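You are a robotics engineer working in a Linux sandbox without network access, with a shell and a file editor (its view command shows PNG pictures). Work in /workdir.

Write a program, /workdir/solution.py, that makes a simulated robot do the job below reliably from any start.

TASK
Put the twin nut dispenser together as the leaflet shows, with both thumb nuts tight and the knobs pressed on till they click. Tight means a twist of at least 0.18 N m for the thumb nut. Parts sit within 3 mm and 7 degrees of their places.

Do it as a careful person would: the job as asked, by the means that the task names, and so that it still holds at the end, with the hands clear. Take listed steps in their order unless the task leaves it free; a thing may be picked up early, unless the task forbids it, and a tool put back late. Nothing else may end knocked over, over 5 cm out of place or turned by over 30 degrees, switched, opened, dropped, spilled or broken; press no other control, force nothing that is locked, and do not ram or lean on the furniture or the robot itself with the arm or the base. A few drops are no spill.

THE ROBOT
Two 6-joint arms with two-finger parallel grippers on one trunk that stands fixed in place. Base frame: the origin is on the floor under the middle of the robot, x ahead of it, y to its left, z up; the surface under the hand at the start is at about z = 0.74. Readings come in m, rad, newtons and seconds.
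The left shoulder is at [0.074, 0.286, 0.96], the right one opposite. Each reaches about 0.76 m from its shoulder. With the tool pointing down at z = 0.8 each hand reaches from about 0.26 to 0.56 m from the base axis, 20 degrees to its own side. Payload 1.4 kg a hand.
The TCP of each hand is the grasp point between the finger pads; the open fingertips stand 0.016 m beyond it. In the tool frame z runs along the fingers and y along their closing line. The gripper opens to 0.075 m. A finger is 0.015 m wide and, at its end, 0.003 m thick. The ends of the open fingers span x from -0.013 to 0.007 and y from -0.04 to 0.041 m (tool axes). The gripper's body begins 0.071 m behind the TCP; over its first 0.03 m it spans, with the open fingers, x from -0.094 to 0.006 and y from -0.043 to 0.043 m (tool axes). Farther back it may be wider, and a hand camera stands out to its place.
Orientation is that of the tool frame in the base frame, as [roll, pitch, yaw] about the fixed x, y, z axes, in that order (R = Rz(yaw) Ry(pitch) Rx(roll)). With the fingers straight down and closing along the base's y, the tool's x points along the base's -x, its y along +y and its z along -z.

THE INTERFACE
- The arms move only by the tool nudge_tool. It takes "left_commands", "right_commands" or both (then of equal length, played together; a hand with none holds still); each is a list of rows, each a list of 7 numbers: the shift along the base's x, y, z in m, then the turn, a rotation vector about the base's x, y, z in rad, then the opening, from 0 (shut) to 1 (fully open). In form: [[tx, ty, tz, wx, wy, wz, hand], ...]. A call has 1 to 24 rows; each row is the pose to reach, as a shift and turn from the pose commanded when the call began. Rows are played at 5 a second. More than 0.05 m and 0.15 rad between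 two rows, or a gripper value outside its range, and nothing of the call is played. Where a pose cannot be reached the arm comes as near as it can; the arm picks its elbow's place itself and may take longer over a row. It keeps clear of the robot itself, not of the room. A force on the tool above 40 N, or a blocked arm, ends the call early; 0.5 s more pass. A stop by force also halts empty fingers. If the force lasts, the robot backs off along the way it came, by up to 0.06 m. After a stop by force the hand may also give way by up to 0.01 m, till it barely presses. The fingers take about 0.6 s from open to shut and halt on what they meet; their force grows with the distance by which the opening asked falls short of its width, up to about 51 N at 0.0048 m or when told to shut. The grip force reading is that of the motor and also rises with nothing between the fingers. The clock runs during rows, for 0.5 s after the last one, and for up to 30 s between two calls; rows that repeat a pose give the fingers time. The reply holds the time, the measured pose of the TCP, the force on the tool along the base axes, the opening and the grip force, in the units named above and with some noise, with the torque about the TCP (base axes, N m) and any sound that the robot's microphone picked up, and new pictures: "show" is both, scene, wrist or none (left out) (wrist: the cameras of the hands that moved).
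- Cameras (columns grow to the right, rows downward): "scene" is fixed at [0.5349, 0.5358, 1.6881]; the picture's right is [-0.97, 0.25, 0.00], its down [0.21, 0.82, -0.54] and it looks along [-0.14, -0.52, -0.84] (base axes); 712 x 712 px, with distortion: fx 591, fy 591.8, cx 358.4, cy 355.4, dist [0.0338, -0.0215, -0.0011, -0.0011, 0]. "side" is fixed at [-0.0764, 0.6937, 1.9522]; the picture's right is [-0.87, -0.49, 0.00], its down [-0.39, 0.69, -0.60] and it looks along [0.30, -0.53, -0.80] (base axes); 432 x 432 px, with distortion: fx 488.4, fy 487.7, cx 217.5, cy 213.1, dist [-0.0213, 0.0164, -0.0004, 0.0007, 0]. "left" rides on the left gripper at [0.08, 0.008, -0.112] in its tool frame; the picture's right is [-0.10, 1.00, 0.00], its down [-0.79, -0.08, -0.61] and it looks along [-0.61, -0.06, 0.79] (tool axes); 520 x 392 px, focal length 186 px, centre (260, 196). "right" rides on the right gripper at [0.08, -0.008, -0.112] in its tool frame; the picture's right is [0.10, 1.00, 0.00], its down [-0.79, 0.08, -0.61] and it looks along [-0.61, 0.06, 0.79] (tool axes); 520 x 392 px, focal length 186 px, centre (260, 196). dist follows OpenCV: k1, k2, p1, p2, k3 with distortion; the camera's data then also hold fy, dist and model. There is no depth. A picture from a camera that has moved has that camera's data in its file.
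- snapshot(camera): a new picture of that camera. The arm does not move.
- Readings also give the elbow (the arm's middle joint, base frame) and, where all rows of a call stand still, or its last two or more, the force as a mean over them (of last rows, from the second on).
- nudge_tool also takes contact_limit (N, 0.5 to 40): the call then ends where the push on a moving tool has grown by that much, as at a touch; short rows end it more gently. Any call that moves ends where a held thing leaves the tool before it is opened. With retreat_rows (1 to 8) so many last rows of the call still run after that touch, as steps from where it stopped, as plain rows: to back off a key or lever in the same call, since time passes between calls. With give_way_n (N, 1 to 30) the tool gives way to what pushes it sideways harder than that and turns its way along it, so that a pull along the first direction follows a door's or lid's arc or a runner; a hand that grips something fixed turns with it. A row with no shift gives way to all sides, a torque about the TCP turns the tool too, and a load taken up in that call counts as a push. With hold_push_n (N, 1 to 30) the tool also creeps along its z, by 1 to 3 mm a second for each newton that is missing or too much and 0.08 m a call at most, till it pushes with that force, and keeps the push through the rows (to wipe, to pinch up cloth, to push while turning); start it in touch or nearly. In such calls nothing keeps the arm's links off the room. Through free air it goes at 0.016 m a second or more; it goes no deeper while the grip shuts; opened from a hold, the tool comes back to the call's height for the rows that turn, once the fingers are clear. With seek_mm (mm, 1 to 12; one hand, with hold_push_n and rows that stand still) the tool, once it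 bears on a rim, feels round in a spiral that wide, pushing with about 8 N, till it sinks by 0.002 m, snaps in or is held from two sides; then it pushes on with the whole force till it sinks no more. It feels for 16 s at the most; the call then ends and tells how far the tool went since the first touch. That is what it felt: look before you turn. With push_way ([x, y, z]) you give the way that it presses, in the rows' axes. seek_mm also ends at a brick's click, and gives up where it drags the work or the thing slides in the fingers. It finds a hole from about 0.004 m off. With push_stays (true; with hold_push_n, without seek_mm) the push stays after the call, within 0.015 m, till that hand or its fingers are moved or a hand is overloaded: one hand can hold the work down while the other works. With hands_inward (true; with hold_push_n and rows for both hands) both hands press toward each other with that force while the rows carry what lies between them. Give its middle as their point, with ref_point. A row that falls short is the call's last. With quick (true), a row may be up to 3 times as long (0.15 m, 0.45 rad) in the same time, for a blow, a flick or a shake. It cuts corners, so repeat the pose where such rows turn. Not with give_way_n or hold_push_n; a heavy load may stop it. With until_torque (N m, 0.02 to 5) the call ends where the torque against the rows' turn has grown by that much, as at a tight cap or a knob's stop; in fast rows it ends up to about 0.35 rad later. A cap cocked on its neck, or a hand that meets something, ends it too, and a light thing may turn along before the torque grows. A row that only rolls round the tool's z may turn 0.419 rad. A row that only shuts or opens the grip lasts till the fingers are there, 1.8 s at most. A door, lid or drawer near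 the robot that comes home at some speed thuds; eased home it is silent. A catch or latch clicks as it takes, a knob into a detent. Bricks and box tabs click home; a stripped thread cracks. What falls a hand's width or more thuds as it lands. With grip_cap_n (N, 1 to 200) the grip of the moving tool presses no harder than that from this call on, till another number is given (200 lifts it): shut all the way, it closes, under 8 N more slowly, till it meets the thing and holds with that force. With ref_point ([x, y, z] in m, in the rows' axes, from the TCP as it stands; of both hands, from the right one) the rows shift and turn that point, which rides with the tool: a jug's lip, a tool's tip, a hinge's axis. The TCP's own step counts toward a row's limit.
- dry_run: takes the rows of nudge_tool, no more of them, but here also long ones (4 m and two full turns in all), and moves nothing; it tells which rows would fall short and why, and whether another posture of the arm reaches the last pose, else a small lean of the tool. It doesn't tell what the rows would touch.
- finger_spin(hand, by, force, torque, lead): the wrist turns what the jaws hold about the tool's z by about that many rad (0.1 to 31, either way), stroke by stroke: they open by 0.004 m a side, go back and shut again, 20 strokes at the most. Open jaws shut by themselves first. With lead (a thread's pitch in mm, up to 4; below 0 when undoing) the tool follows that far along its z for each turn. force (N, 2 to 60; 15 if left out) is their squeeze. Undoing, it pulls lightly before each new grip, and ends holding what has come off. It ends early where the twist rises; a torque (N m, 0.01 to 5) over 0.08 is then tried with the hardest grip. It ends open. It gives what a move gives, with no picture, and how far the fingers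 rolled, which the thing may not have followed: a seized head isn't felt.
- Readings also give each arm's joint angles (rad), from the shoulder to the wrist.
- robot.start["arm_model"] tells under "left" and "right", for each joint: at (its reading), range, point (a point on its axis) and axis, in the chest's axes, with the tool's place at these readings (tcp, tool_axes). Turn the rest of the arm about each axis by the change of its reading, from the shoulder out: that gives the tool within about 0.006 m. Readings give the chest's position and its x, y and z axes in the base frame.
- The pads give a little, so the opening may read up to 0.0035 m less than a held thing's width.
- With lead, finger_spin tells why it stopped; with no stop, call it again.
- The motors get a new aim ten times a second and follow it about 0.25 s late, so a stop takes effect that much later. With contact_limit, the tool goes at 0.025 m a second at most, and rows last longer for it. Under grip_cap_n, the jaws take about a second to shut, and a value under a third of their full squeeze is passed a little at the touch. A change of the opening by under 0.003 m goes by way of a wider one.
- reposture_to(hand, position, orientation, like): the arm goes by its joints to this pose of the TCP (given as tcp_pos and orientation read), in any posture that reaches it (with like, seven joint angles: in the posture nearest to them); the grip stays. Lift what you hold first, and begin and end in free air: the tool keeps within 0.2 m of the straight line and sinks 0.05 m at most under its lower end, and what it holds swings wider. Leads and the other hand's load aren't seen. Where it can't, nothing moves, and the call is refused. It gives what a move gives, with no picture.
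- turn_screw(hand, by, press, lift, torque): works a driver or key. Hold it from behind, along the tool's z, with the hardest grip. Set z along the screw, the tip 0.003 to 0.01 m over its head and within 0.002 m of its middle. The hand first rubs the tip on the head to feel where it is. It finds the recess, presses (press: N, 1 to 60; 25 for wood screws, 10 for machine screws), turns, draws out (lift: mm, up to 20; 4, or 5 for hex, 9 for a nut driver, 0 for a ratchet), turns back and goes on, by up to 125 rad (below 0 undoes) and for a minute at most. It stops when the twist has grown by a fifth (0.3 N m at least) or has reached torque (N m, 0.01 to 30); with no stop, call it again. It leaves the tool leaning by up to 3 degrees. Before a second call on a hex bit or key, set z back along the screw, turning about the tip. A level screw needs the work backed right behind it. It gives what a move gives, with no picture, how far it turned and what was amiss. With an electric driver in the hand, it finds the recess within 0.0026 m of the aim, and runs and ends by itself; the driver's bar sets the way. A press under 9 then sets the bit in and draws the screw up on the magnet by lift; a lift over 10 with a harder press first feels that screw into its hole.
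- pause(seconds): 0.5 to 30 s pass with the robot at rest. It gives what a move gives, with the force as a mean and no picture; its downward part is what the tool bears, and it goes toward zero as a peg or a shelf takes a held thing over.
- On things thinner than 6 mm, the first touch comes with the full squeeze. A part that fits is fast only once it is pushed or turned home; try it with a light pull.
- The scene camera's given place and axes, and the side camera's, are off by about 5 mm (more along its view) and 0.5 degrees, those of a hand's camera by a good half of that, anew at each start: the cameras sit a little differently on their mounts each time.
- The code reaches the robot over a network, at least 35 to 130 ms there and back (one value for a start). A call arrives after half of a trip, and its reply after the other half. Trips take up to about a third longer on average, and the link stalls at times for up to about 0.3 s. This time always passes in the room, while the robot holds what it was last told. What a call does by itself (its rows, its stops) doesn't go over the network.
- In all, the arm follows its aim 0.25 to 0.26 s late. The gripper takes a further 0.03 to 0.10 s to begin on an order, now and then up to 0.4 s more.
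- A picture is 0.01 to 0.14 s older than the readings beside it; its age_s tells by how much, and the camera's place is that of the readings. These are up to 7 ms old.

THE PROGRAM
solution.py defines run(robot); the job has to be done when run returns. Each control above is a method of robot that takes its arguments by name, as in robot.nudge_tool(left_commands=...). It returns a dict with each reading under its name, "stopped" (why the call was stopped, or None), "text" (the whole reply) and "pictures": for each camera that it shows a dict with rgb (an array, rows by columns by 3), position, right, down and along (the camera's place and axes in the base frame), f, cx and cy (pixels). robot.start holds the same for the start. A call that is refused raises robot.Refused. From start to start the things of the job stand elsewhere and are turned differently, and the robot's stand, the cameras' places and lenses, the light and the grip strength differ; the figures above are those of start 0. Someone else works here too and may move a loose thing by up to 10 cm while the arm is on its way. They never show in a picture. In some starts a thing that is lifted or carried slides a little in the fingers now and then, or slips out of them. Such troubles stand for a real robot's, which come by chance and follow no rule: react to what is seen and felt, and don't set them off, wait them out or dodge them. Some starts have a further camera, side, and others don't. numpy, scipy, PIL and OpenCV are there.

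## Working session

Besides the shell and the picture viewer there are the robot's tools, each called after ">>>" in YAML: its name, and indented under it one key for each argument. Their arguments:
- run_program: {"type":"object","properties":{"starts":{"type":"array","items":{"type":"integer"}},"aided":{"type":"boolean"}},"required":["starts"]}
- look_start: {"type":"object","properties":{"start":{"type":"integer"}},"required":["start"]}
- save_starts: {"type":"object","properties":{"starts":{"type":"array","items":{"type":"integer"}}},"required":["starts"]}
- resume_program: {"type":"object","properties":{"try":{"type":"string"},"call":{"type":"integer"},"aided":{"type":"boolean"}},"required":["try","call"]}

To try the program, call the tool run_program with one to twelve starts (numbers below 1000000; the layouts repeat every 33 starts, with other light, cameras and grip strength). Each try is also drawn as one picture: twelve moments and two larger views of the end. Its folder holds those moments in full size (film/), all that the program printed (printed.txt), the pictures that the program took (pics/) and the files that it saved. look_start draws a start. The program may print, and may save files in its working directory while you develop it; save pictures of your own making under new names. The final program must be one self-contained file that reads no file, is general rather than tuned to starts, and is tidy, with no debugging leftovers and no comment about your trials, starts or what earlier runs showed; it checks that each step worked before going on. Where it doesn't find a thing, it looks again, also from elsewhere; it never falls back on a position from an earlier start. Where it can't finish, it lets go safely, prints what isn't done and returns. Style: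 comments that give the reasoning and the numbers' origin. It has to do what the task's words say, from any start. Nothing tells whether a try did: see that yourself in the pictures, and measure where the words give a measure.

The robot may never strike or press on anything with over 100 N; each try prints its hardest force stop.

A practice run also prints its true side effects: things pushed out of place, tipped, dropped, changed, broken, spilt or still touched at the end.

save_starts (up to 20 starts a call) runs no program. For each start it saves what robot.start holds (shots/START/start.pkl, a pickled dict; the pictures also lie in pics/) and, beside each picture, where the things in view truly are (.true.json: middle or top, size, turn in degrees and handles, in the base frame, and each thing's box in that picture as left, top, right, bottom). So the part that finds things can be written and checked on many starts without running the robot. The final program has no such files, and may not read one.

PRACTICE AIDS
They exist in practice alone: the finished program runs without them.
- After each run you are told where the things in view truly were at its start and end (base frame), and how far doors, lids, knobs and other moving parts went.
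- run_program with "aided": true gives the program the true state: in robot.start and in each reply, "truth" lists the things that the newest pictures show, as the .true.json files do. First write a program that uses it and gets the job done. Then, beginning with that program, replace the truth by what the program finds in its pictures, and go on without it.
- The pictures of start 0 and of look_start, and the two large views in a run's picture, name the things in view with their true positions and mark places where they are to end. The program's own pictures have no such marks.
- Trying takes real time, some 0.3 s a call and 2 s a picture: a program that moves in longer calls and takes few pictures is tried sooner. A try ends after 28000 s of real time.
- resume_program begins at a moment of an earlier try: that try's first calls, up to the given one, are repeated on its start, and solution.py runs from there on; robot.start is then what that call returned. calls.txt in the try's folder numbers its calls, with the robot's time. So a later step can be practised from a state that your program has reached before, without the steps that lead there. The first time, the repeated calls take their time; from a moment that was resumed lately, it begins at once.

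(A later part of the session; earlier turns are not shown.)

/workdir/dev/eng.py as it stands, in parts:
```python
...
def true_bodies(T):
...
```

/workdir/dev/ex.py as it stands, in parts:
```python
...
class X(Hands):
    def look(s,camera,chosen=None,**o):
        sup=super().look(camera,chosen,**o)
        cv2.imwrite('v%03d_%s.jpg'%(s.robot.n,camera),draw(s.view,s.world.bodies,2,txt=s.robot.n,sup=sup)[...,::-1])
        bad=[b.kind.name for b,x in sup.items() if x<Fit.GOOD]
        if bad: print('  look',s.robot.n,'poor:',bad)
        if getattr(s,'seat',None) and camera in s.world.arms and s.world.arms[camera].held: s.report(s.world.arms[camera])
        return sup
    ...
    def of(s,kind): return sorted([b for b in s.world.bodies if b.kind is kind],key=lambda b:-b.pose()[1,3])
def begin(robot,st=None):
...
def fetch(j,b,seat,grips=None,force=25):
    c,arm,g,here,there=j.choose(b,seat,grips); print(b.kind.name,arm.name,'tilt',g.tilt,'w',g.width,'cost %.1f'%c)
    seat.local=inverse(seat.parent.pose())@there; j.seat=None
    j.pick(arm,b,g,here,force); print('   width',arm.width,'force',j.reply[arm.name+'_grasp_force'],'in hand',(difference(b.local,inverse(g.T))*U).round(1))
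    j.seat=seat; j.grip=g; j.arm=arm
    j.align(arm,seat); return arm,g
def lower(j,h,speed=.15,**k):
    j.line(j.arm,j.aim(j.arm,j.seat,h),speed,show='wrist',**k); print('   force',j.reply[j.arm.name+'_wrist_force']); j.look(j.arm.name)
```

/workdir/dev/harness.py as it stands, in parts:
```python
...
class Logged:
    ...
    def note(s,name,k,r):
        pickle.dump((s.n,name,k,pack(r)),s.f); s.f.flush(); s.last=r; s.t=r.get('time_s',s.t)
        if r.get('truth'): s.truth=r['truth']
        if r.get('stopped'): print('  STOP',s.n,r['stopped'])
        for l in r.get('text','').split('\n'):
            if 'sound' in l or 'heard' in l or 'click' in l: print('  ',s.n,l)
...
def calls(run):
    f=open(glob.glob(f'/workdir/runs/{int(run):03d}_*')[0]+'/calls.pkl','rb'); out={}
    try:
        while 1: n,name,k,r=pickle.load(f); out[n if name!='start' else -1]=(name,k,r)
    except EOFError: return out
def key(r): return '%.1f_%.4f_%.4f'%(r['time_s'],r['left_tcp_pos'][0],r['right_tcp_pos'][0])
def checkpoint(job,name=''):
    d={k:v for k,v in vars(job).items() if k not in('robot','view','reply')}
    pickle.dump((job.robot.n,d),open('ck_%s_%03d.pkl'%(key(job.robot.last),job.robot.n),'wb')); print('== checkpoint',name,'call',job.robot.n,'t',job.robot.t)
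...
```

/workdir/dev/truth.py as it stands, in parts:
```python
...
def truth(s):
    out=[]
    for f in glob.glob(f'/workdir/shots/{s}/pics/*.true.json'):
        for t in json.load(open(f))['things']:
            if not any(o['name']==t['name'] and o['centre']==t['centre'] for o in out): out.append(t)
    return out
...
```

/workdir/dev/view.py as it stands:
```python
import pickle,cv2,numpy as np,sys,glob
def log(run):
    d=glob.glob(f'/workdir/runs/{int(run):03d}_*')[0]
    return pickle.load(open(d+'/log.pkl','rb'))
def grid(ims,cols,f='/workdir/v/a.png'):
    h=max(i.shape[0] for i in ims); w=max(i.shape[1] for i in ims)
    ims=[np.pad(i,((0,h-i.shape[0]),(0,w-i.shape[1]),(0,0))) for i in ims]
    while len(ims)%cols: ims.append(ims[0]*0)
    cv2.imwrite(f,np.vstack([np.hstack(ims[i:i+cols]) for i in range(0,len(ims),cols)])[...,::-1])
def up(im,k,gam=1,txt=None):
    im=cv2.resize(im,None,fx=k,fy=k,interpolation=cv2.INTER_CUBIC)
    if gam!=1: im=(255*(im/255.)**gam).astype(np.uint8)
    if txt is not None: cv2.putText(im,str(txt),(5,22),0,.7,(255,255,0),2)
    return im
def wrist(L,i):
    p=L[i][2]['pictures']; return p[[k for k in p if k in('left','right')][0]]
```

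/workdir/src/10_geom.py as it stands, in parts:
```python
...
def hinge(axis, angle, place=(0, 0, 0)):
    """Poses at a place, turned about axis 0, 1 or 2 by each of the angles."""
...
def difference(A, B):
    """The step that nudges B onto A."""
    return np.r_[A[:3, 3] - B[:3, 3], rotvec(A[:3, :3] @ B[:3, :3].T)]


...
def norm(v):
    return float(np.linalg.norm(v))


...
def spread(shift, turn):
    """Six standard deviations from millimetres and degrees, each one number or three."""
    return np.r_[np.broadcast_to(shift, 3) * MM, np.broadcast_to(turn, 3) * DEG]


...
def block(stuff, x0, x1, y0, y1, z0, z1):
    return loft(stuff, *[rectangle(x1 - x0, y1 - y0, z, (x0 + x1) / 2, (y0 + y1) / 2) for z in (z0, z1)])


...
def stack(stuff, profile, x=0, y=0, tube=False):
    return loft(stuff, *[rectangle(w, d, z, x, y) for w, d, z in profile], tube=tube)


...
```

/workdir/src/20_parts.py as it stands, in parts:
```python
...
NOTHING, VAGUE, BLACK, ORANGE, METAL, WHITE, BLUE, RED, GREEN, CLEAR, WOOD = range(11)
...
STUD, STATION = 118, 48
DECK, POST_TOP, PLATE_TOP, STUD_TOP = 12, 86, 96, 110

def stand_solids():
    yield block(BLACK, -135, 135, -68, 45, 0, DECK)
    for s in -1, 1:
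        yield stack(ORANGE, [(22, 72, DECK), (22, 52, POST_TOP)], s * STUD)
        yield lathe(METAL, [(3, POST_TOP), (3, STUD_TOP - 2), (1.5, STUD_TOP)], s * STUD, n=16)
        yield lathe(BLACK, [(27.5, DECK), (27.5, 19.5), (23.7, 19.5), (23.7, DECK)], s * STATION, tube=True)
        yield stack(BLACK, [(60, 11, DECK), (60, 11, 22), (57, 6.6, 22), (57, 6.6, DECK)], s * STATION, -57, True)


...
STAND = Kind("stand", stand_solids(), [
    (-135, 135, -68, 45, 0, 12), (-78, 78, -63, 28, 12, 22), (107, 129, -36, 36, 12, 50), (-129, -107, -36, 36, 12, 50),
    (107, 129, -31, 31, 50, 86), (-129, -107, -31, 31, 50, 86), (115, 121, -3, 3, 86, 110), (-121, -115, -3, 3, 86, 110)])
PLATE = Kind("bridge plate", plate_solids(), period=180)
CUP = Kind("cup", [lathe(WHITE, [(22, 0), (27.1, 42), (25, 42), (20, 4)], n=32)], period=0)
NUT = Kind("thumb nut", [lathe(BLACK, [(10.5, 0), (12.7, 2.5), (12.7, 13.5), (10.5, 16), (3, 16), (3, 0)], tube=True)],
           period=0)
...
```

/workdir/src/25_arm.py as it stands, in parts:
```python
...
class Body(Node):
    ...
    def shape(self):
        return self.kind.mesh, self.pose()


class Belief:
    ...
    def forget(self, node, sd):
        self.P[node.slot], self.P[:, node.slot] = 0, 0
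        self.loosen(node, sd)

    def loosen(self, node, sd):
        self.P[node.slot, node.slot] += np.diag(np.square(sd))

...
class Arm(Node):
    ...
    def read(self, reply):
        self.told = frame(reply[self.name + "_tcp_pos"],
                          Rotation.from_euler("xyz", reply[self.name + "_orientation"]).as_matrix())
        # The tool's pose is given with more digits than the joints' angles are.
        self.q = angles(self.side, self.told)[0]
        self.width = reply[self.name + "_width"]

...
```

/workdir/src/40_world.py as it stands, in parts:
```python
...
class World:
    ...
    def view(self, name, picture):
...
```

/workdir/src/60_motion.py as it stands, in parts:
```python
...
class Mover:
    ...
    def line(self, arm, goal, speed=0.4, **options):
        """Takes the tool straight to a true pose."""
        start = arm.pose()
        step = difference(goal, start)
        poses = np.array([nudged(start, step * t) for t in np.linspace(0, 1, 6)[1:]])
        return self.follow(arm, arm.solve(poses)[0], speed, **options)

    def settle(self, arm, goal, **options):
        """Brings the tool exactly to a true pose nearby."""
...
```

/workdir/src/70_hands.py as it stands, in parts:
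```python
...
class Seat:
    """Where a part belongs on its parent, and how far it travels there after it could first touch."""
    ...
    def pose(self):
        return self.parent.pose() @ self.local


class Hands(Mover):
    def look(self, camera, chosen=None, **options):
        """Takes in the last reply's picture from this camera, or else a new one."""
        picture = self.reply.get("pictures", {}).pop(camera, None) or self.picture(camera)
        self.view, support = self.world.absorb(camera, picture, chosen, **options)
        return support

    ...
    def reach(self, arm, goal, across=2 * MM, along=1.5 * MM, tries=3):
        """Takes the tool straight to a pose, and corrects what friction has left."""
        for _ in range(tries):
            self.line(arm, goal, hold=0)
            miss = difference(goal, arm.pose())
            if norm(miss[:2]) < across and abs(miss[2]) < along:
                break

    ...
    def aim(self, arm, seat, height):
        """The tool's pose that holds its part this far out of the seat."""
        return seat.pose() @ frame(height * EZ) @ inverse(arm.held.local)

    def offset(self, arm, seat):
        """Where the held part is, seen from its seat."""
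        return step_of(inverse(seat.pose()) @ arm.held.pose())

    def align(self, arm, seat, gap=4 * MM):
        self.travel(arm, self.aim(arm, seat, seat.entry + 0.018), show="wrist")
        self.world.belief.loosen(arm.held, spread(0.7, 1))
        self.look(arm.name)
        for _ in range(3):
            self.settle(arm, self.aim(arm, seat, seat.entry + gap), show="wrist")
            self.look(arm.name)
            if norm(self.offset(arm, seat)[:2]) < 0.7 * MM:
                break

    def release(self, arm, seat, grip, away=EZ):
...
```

View /workdir/v/a.png

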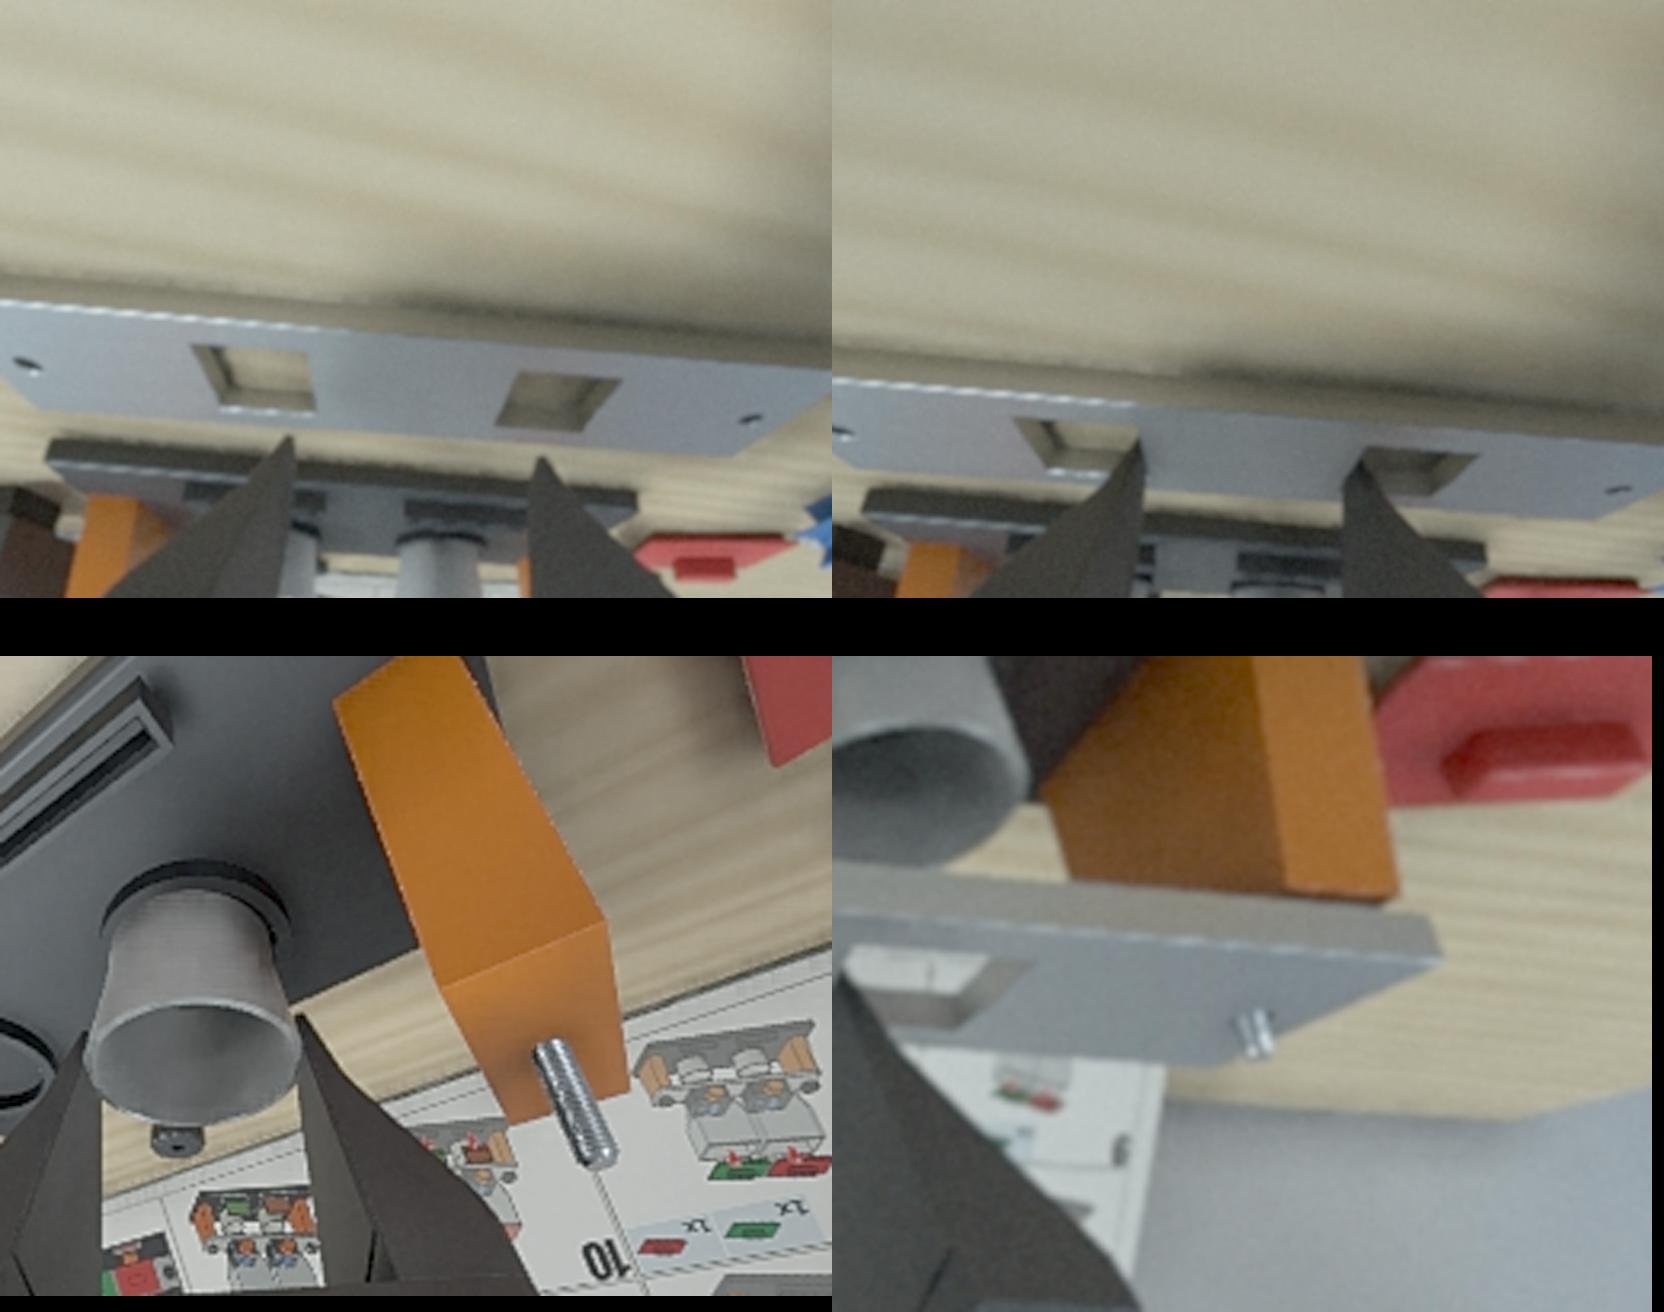

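```bash
cd /workdir; python - <<'E'
s=open('src/20_parts.py').read()
s=s.replace("DECK, POST_TOP, PLATE_TOP, STUD_TOP = 12, 86, 96, 110","DECK, POST_TOP, PLATE_TOP, STUD_TOP = 16, 88, 98, 110")
s=s.replace("yield block(BLACK, -135, 135, -68, 45, 0, DECK)","yield stack(BLACK, [(270, 113, 4), (270, 113, DECK - 1.5), (267, 110, DECK)], 0, -11.5)")
s=s.replace("(3, STUD_TOP - 2), (1.5, STUD_TOP)","(3, STUD_TOP - 1), (2, STUD_TOP)")
s=s.replace("(27.5, 19.5), (23.7, 19.5)","(27.5, 23), (23.7, 23)").replace("(60, 11, 22), (57, 6.6, 22)","(60, 11, 26), (57, 6.6, 26)")
s=s.replace('''    (-135, 135, -68, 45, 0, 12), (-78, 78, -63, 28, 12, 22), (107, 129, -36, 36, 12, 50), (-129, -107, -36, 36, 12, 50),
    (107, 129, -31, 31, 50, 86), (-129, -107, -31, 31, 50, 86), (115, 121, -3, 3, 86, 110), (-121, -115, -3, 3, 86, 110)])''','''    (-135, 135, -68, 45, 0, 16), (-78, 78, -63, 28, 16, 26), (107, 129, -36, 36, 16, 52), (-129, -107, -36, 36, 16, 52),
    (107, 129, -31, 31, 52, 88), (-129, -107, -31, 31, 52, 88), (115, 121, -3, 3, 88, 110), (-121, -115, -3, 3, 88, 110)])''')
open('src/20_parts.py','w').write(s)
s=open('dev/ex.py').read()
s=s.replace('''        bad=[''','''        pickle.dump((s.robot.n,camera,s.view.T,s.view.blockers and [(a.name,a.q,a.width,a.errors) for a in s.world.arms.values()],[(b.kind.name,b.pose(),b.slot.start,sup.get(b)) for b in s.world.bodies]),open('looks.pkl','ab'))
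        bad=[''')
s=s.replace("if x<Fit.GOOD]","if x<Fit.GOOD and (b.kind is STAND or b.parent)]")
s+='''
def fine(j,arm,goal,tol=1.0*MM,tries=5,point=None):
    for i in range(tries):
        j.line(arm,goal,hold=0); e=difference(goal,arm.pose()); print('     fine',(e*U).round(1))
        if norm(e[:2])<tol and abs(e[2])<2*MM: break
def state(j,arm,txt=''):
    r=j.reply; n=arm.name
    print('  ',j.robot.n,txt,'t',r['time_s'],'F',r[n+'_wrist_force'],'M',r[n+'_moment'],'w',r[n+'_width'],'g',r[n+'_grasp_force'],'lag',((arm.command-arm.q)*1e3).round().astype(int))
'''
open('dev/ex.py','w').write(s)
s=open('src/70_hands.py').read()
s=s.replace('''        for _ in range(3):
            self.settle(arm, self.aim(arm, seat, seat.entry + gap), show="wrist")
            self.look(arm.name)
            if norm(self.offset(arm, seat)[:2]) < 0.7 * MM:
                break
''','''        for _ in range(2):
            self.reach(arm, self.aim(arm, seat, seat.entry + gap), 1.0 * MM, 2.5 * MM, 5)
            self.look(arm.name)
            if norm(self.offset(arm, seat)[:2]) < 1.3 * MM:
                break
''')
open('src/70_hands.py','w').write(s)
E
cat > solution.py <<'E'
import sys; sys.path.insert(0,'/workdir/dev')
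from ex import *
def run(robot):
    j=begin(robot,24); S=j.stand; w=j.world
    for a in w.arms.values(): w.belief.loosen(a,Arm.PRIOR*.12)
    S.local=true_bodies(truth(24))[0][1]; w.belief.forget(S,spread((1,1,.2),(.1,.1,.3)))
    for c in j.of(CUP): c.local[2,3]=.016; w.belief.forget(c,spread((1,1,.3),1))
    j.seat.local[2,3]=.088; w.belief.loosen(j.arm.held,spread(1,.5))
    j.look('right'); lower(j,-.004); j.release(j.arm,j.seat,j.grip); checkpoint(j,'plate')
    b=j.of(NUT)[0]; seat=Seat(S,at(-118,0,98),12); arm,g=fetch(j,b,seat,force=30); checkpoint(j,'nut over')
    lower(j,.009); state(j,arm); lower(j,.005); state(j,arm); checkpoint(j,'nut pressed')
    base=seat.local.copy()
    for i in range(1,4):
        h=j.offset(arm,seat)[2]; seat.local=base@hinge(2,-i*20*DEG); lower(j,h-.002,speed=.6); state(j,arm)
    checkpoint(j,'nut turned')
E
```

```text
(no output)
```

>>> resume_program:
  try: "010_start24"
  call: 41
  aided: true

```text
start 24: the program crashed; ended at 113 s after 0 calls; force stops 0; side effects: nd bridge is still touched; picture: runs/011_start24/film.png
truly, at the start (base frame, m): dispenser stand middle [0.501, -0.017, 0.795], turned -90.0 degrees; bridge plate middle [0.377, -0.007, 0.745], turned -87.0 degrees; catch cup middle [0.302, 0.233, 0.761], turned 177.0 degrees; wheel housing middle [0.405, 0.403, 0.771], turned 94.0 degrees; paddle wheel middle [0.425, 0.224, 0.758], turned -83.0 degrees; hopper middle [0.521, 0.429, 0.794], turned -18.0 degrees; red hopper lid middle [0.519, 0.205, 0.754], turned -78.0 degrees; red price ticket middle [0.605, -0.305, 0.769], turned -94.0 degrees; catch cup middle [0.33, -0.276, 0.761], turned -18.0 degrees; wheel housing middle [0.527, -0.211, 0.771], turned -75.0 degrees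; paddle wheel middle [0.481, -0.304, 0.758], turned -95.0 degrees; hopper middle [0.524, -0.392, 0.794], turned 79.0 degrees; green hopper lid middle [0.413, -0.467, 0.754], turned -120.0 degrees; green price ticket middle [0.611, -0.219, 0.769], turned -94.0 degrees; thumb nut middle [0.59, 0.21, 0.748], turned 92.0 degrees; wheel knob middle [0.34, 0.158, 0.749], turned -6.0 degrees
truly, at the end (base frame, m): dispenser stand middle [0.501, -0.017, 0.795], turned -90.0 degrees; bridge plate middle [0.513, -0.017, 0.836], turned -90.0 degrees; catch cup middle [0.512, 0.029, 0.777], turned 165.0 degrees; wheel housing middle [0.405, 0.403, 0.771], turned 94.0 degrees; paddle wheel middle [0.425, 0.224, 0.758], turned -83.0 degrees; hopper middle [0.521, 0.429, 0.794], turned -18.0 degrees; red hopper lid middle [0.519, 0.205, 0.754], turned -78.0 degrees; red price ticket middle [0.605, -0.305, 0.769], turned -94.0 degrees; catch cup middle [0.513, -0.065, 0.777], turned 13.0 degrees; wheel housing middle [0.527, -0.211, 0.771], turned -75.0 degrees; paddle wheel middle [0.481, -0.304, 0.758], turned -95.0 degrees; hopper middle [0.524, -0.392, 0.794], turned 79.0 degrees; green hopper lid middle [0.413, -0.467, 0.754], turned -120.0 degrees; green price ticket middle [0.611, -0.219, 0.769], turned -94.0 degrees; thumb nut middle [0.59, 0.21, 0.748], turned 92.0 degrees; wheel knob middle [0.34, 0.158, 0.749], turned -6.0 degrees
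Traceback (most recent call last):
  File "solution.py", line 4, in run
    j=begin(robot,24); S=j.stand; w=j.world
  File "/workdir/dev/ex.py", line 24, in begin
    if robot.start['time_s']>0: restore(j,robot); return j
                                ~~~~~~~^^^^^^^^^
  File "/workdir/dev/harness.py", line 37, in restore
    f=sorted(glob.glob('/workdir/runs/*/ck_%s_*.pkl'%key(robot.start)))[0]
      ~~~~~~~~~~~~~~~~~~~~~~~~~~~~~~~~~~~~~~~~~~~~~~~~~~~~~~~~~~~~~~~~~^^^
IndexError: list index out of range
```

```bash
cd /workdir; ls runs/010*/ck_*; tail -3 runs/010*/calls.txt; head -5 runs/011*/calls.txt; cd dev; python -c "
from harness import *
C=calls(11); r=C[-1][2]; print(key(r), list(r))"
```

```text
runs/010_start24/ck_109.0_0.2202_0.5069_039.pkl
runs/010_start24/ck_113.0_0.2201_0.5097_041.pkl
runs/010_start24/ck_19.6_0.2089_0.2709_005.pkl
runs/010_start24/ck_54.6_0.5089_0.2240_018.pkl
runs/010_start24/ck_88.6_0.2208_0.5101_031.pkl
39 109.0 s nudge_tool
40 110.9 s nudge_tool
41 113.0 s nudge_tool
1 5.8 s nudge_tool
2 9.3 s nudge_tool
3 12.7 s nudge_tool
4 16.2 s nudge_tool
5 19.6 s nudge_tool
113.0_0.2201_0.5100 ['stopped', 'text', 'time_s', 'left_tcp_pos', 'left_orientation', 'left_wrist_force', 'left_moment', 'left_width', 'left_grasp_force', 'left_joint angles', 'left_elbow', 'right_tcp_pos', 'right_orientation', 'right_wrist_force', 'right_moment', 'right_width', 'right_grasp_force', 'right_joint angles', 'right_elbow', "right joints allow a turn about the tool's z of", 'chest position', 'chest axes', 'truth', 'pictures', 'arm_model']
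```

```bash
cd /workdir; python - <<'E'
s=open('dev/harness.py').read()
s=s.replace("""    f=sorted(glob.glob('/workdir/runs/*/ck_%s_*.pkl'%key(robot.start)))[0]
""","""    val=lambda k:np.array(list(map(float,k.split('_')[:3])))*[.01,1,1]
    f=min(sorted(glob.glob('/workdir/runs/*/ck_*.pkl'))[::-1],key=lambda f:norm(val(f.split('ck_')[1])-val(key(robot.start)))); print('restore',f,key(robot.start))
""")
open('dev/harness.py','w').write(s)
E
```

```text
(no output)
```

>>> resume_program:
  try: "010_start24"
  call: 41
  aided: true

```text
start 24: the program crashed; ended at 141 s after 18 calls; force stops 0; side effects: nd nut0 is still touched; picture: runs/012_start24/film.png
truly, at the start (base frame, m): dispenser stand middle [0.501, -0.017, 0.795], turned -90.0 degrees; bridge plate middle [0.377, -0.007, 0.745], turned -87.0 degrees; catch cup middle [0.302, 0.233, 0.761], turned 177.0 degrees; wheel housing middle [0.405, 0.403, 0.771], turned 94.0 degrees; paddle wheel middle [0.425, 0.224, 0.758], turned -83.0 degrees; hopper middle [0.521, 0.429, 0.794], turned -18.0 degrees; red hopper lid middle [0.519, 0.205, 0.754], turned -78.0 degrees; red price ticket middle [0.605, -0.305, 0.769], turned -94.0 degrees; catch cup middle [0.33, -0.276, 0.761], turned -18.0 degrees; wheel housing middle [0.527, -0.211, 0.771], turned -75.0 degrees; paddle wheel middle [0.481, -0.304, 0.758], turned -95.0 degrees; hopper middle [0.524, -0.392, 0.794], turned 79.0 degrees; green hopper lid middle [0.413, -0.467, 0.754], turned -120.0 degrees; green price ticket middle [0.611, -0.219, 0.769], turned -94.0 degrees; thumb nut middle [0.59, 0.21, 0.748], turned 92.0 degrees; wheel knob middle [0.34, 0.158, 0.749], turned -6.0 degrees
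truly, at the end (base frame, m): dispenser stand middle [0.501, -0.017, 0.795], turned -90.0 degrees; bridge plate middle [0.512, -0.017, 0.833], turned -90.0 degrees; catch cup middle [0.512, 0.029, 0.777], turned 165.0 degrees; wheel housing middle [0.405, 0.403, 0.771], turned 94.0 degrees; paddle wheel middle [0.425, 0.224, 0.758], turned -83.0 degrees; hopper middle [0.521, 0.429, 0.794], turned -18.0 degrees; red hopper lid middle [0.519, 0.205, 0.754], turned -78.0 degrees; red price ticket middle [0.605, -0.305, 0.769], turned -94.0 degrees; catch cup middle [0.513, -0.065, 0.777], turned 13.0 degrees; wheel housing middle [0.527, -0.211, 0.771], turned -75.0 degrees; paddle wheel middle [0.481, -0.304, 0.758], turned -95.0 degrees; hopper middle [0.524, -0.392, 0.794], turned 79.0 degrees; green hopper lid middle [0.413, -0.467, 0.754], turned -120.0 degrees; green price ticket middle [0.611, -0.219, 0.769], turned -94.0 degrees; thumb nut middle [0.509, 0.102, 0.861], turned 75.0 degrees; wheel knob middle [0.34, 0.158, 0.749], turned -6.0 degrees
restore /workdir/runs/010_start24/ck_113.0_0.2201_0.5097_041.pkl 113.0_0.2201_0.5100
   42  bridge plate off [-0.8  0.6  2.5  0.9  0.3  0.1]  est-true [-0.8  0.1 -0.5] tilt 1
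   force [-6.1, -3.7, -3.0]
   43  bridge plate off [-0.4  0.3  0.3  0.2  0.  -0.2]  est-true [-0.4  0.7  0.3] tilt 0
== checkpoint plate call 45 t 117.9
thumb nut left tilt 24 w 0.0254 cost 0.7
   width 0.0241 force 26.8 in hand [-1.9 -0.5 -2.  -0.3 -0.3  0.1]
   53  thumb nut off [-0.6 -0.3 31.8 -0.7  0.4  0.3]  est-true [ 0.4  1.6 -0.2] tilt 0
   59  thumb nut off [ 0.6 -1.  14.8 -0.9  0.2 -0.1]  est-true [ 1.2  2.4 -0.2] tilt 1
Traceback (most recent call last):
  File "solution.py", line 10, in run
    b=j.of(NUT)[0]; seat=Seat(S,at(-118,0,98),12); arm,g=fetch(j,b,seat,force=30); checkpoint(j,'nut over')
                                                                                   ~~~~~~~~~~^^^^^^^^^^^^^^
  File "/workdir/dev/harness.py", line 35, in checkpoint
    pickle.dump((job.robot.n,d),open('ck_%s_%03d.pkl'%(key(job.robot.last),job.robot.n),'wb')); print('== checkpoint',name,'call',job.robot.n,'t',job.robot.t)
                                                       ~~~^^^^^^^^^^^^^^^^
  File "/workdir/dev/harness.py", line 32, in key
    def key(r): return '%.1f_%.4f_%.4f'%(r['time_s'],r['left_tcp_pos'][0],r['right_tcp_pos'][0])
                                         ~^^^^^^^^^^
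KeyError: 'time_s'
```

```bash
cd /workdir; python - <<'E'
s=open('dev/harness.py').read()
s=s.replace("s.f.flush(); s.last=r; s.t=r.get('time_s',s.t)","s.f.flush()\n        if 'time_s' in r: s.last=r; s.t=r['time_s']; s.nl=s.n")
s=s.replace("""pickle.dump((job.robot.n,d),open('ck_%s_%03d.pkl'%(key(job.robot.last),job.robot.n),'wb')); print('== checkpoint',name,'call',job.robot.n,'t',job.robot.t)""","""pickle.dump((job.robot.nl,d),open('ck_%s_%03d.pkl'%(key(job.robot.last),job.robot.nl),'wb')); print('== checkpoint',name,'call',job.robot.nl,'t',job.robot.t)""")
open('dev/harness.py','w').write(s)
E
ls runs/012*; tail -4 runs/012*/calls.txt; cat > dev/show.py <<'E'
import cv2,sys,glob
from view import grid
d=glob.glob('/workdir/runs/%03d_*'%int(sys.argv[1]))[0]; box=[int(x) for x in sys.argv[2].split(',')]; k=box[4] if len(box)>4 else 1
ims=[]
for n in sys.argv[3:]:
    f=sorted(glob.glob(d+'/v%03d_%s*.jpg'%(int(n.split(':')[0]),n.split(':')[1] if ':' in n else '')))[0]; im=cv2.imread(f)[box[1]*2:box[3]*2,box[0]*2:box[2]*2,::-1]
    im=cv2.resize(im,None,fx=k,fy=k,interpolation=cv2.INTER_CUBIC); cv2.putText(im,n,(5,22),0,.7,(255,255,0),2); ims.append(im)
grid(ims,max(1,min(len(ims),1700//ims[0].shape[1])))
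E
cd dev; python show.py 12 160,100,360,260,2 $(ls ../runs/012*/v0*.jpg | tail -4 | sed 's/.*v0//;s/_.*//')
```

```text
calls.pkl
calls.txt
ck_117.9_0.2200_0.5203_045.pkl
film
film.png
looks.pkl
pics
printed.txt
solution.py
v042_right.jpg
v043_right.jpg
v045_right.jpg
v047_left.jpg
v051_left.jpg
v053_left.jpg
v059_left.jpg
56 139.5 s nudge_tool
57 140.3 s nudge_tool
58 141.1 s nudge_tool
59 141.2 s snapshot
```

View /workdir/v/a.png

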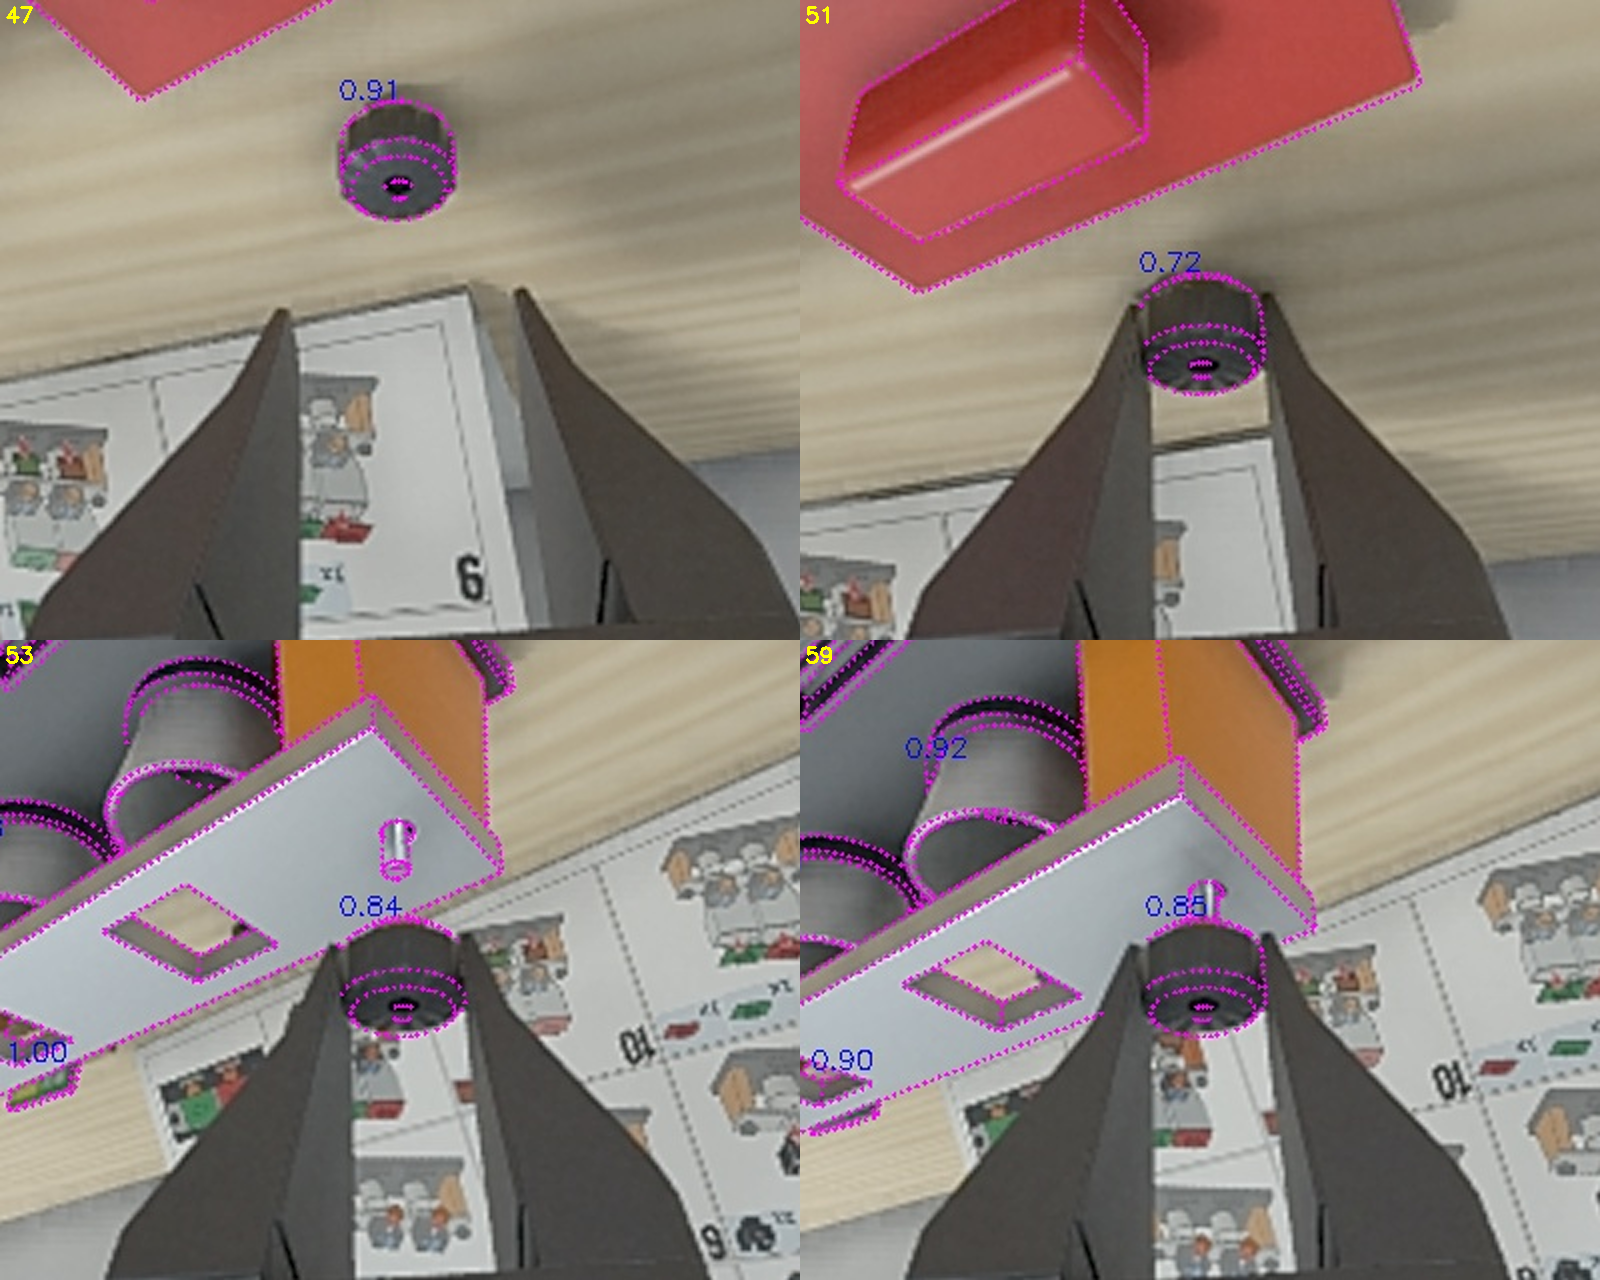

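```bash
cd /workdir; ls; ls src dev; wc -l src/*.py dev/*.py; cat solution.py
```

```text
dev
pics
runs
shots
solution.py
src
start0
v
dev:
__pycache__
an.py
armerr.py
armfit.py
ba.py
base.py
c5.pkl
col.pkl
colplot.py
colstat.py
core.py
eng.py
ex.py
fingerfit.py
fit1.py
harness.py
kin.py
models0.py
mont.py
old_geom.py
old_vision.py
par1.json
show.py
t_est.py
t_plan.py
t_plat.py
truth.py
view.py

src:
10_geom.py
20_parts.py
25_arm.py
30_vision.py
40_world.py
50_plan.py
60_motion.py
70_hands.py
   176 src/10_geom.py
    87 src/20_parts.py
   237 src/25_arm.py
   339 src/30_vision.py
    66 src/40_world.py
   178 src/50_plan.py
   128 src/60_motion.py
   124 src/70_hands.py
    22 dev/an.py
    18 dev/armerr.py
    29 dev/armfit.py
    72 dev/ba.py
    88 dev/base.py
    16 dev/colplot.py
    37 dev/colstat.py
    26 dev/core.py
    29 dev/eng.py
    49 dev/ex.py
    52 dev/fingerfit.py
    23 dev/fit1.py
    45 dev/harness.py
    34 dev/kin.py
    61 dev/models0.py
    16 dev/mont.py
   176 dev/old_geom.py
   212 dev/old_vision.py
     8 dev/show.py
    14 dev/t_est.py
    29 dev/t_plan.py
    11 dev/t_plat.py
    20 dev/truth.py
    16 dev/view.py
  2438 total
import sys; sys.path.insert(0,'/workdir/dev')
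from ex import *
def run(robot):
    j=begin(robot,24); S=j.stand; w=j.world
    for a in w.arms.values(): w.belief.loosen(a,Arm.PRIOR*.12)
    S.local=true_bodies(truth(24))[0][1]; w.belief.forget(S,spread((1,1,.2),(.1,.1,.3)))
    for c in j.of(CUP): c.local[2,3]=.016; w.belief.forget(c,spread((1,1,.3),1))
    j.seat.local[2,3]=.088; w.belief.loosen(j.arm.held,spread(1,.5))
    j.look('right'); lower(j,-.004); j.release(j.arm,j.seat,j.grip); checkpoint(j,'plate')
    b=j.of(NUT)[0]; seat=Seat(S,at(-118,0,98),12); arm,g=fetch(j,b,seat,force=30); checkpoint(j,'nut over')
    lower(j,.009); state(j,arm); lower(j,.005); state(j,arm); checkpoint(j,'nut pressed')
    base=seat.local.copy()
    for i in range(1,4):
        h=j.offset(arm,seat)[2]; seat.local=base@hinge(2,-i*20*DEG); lower(j,h-.002,speed=.6); state(j,arm)
    checkpoint(j,'nut turned')
```

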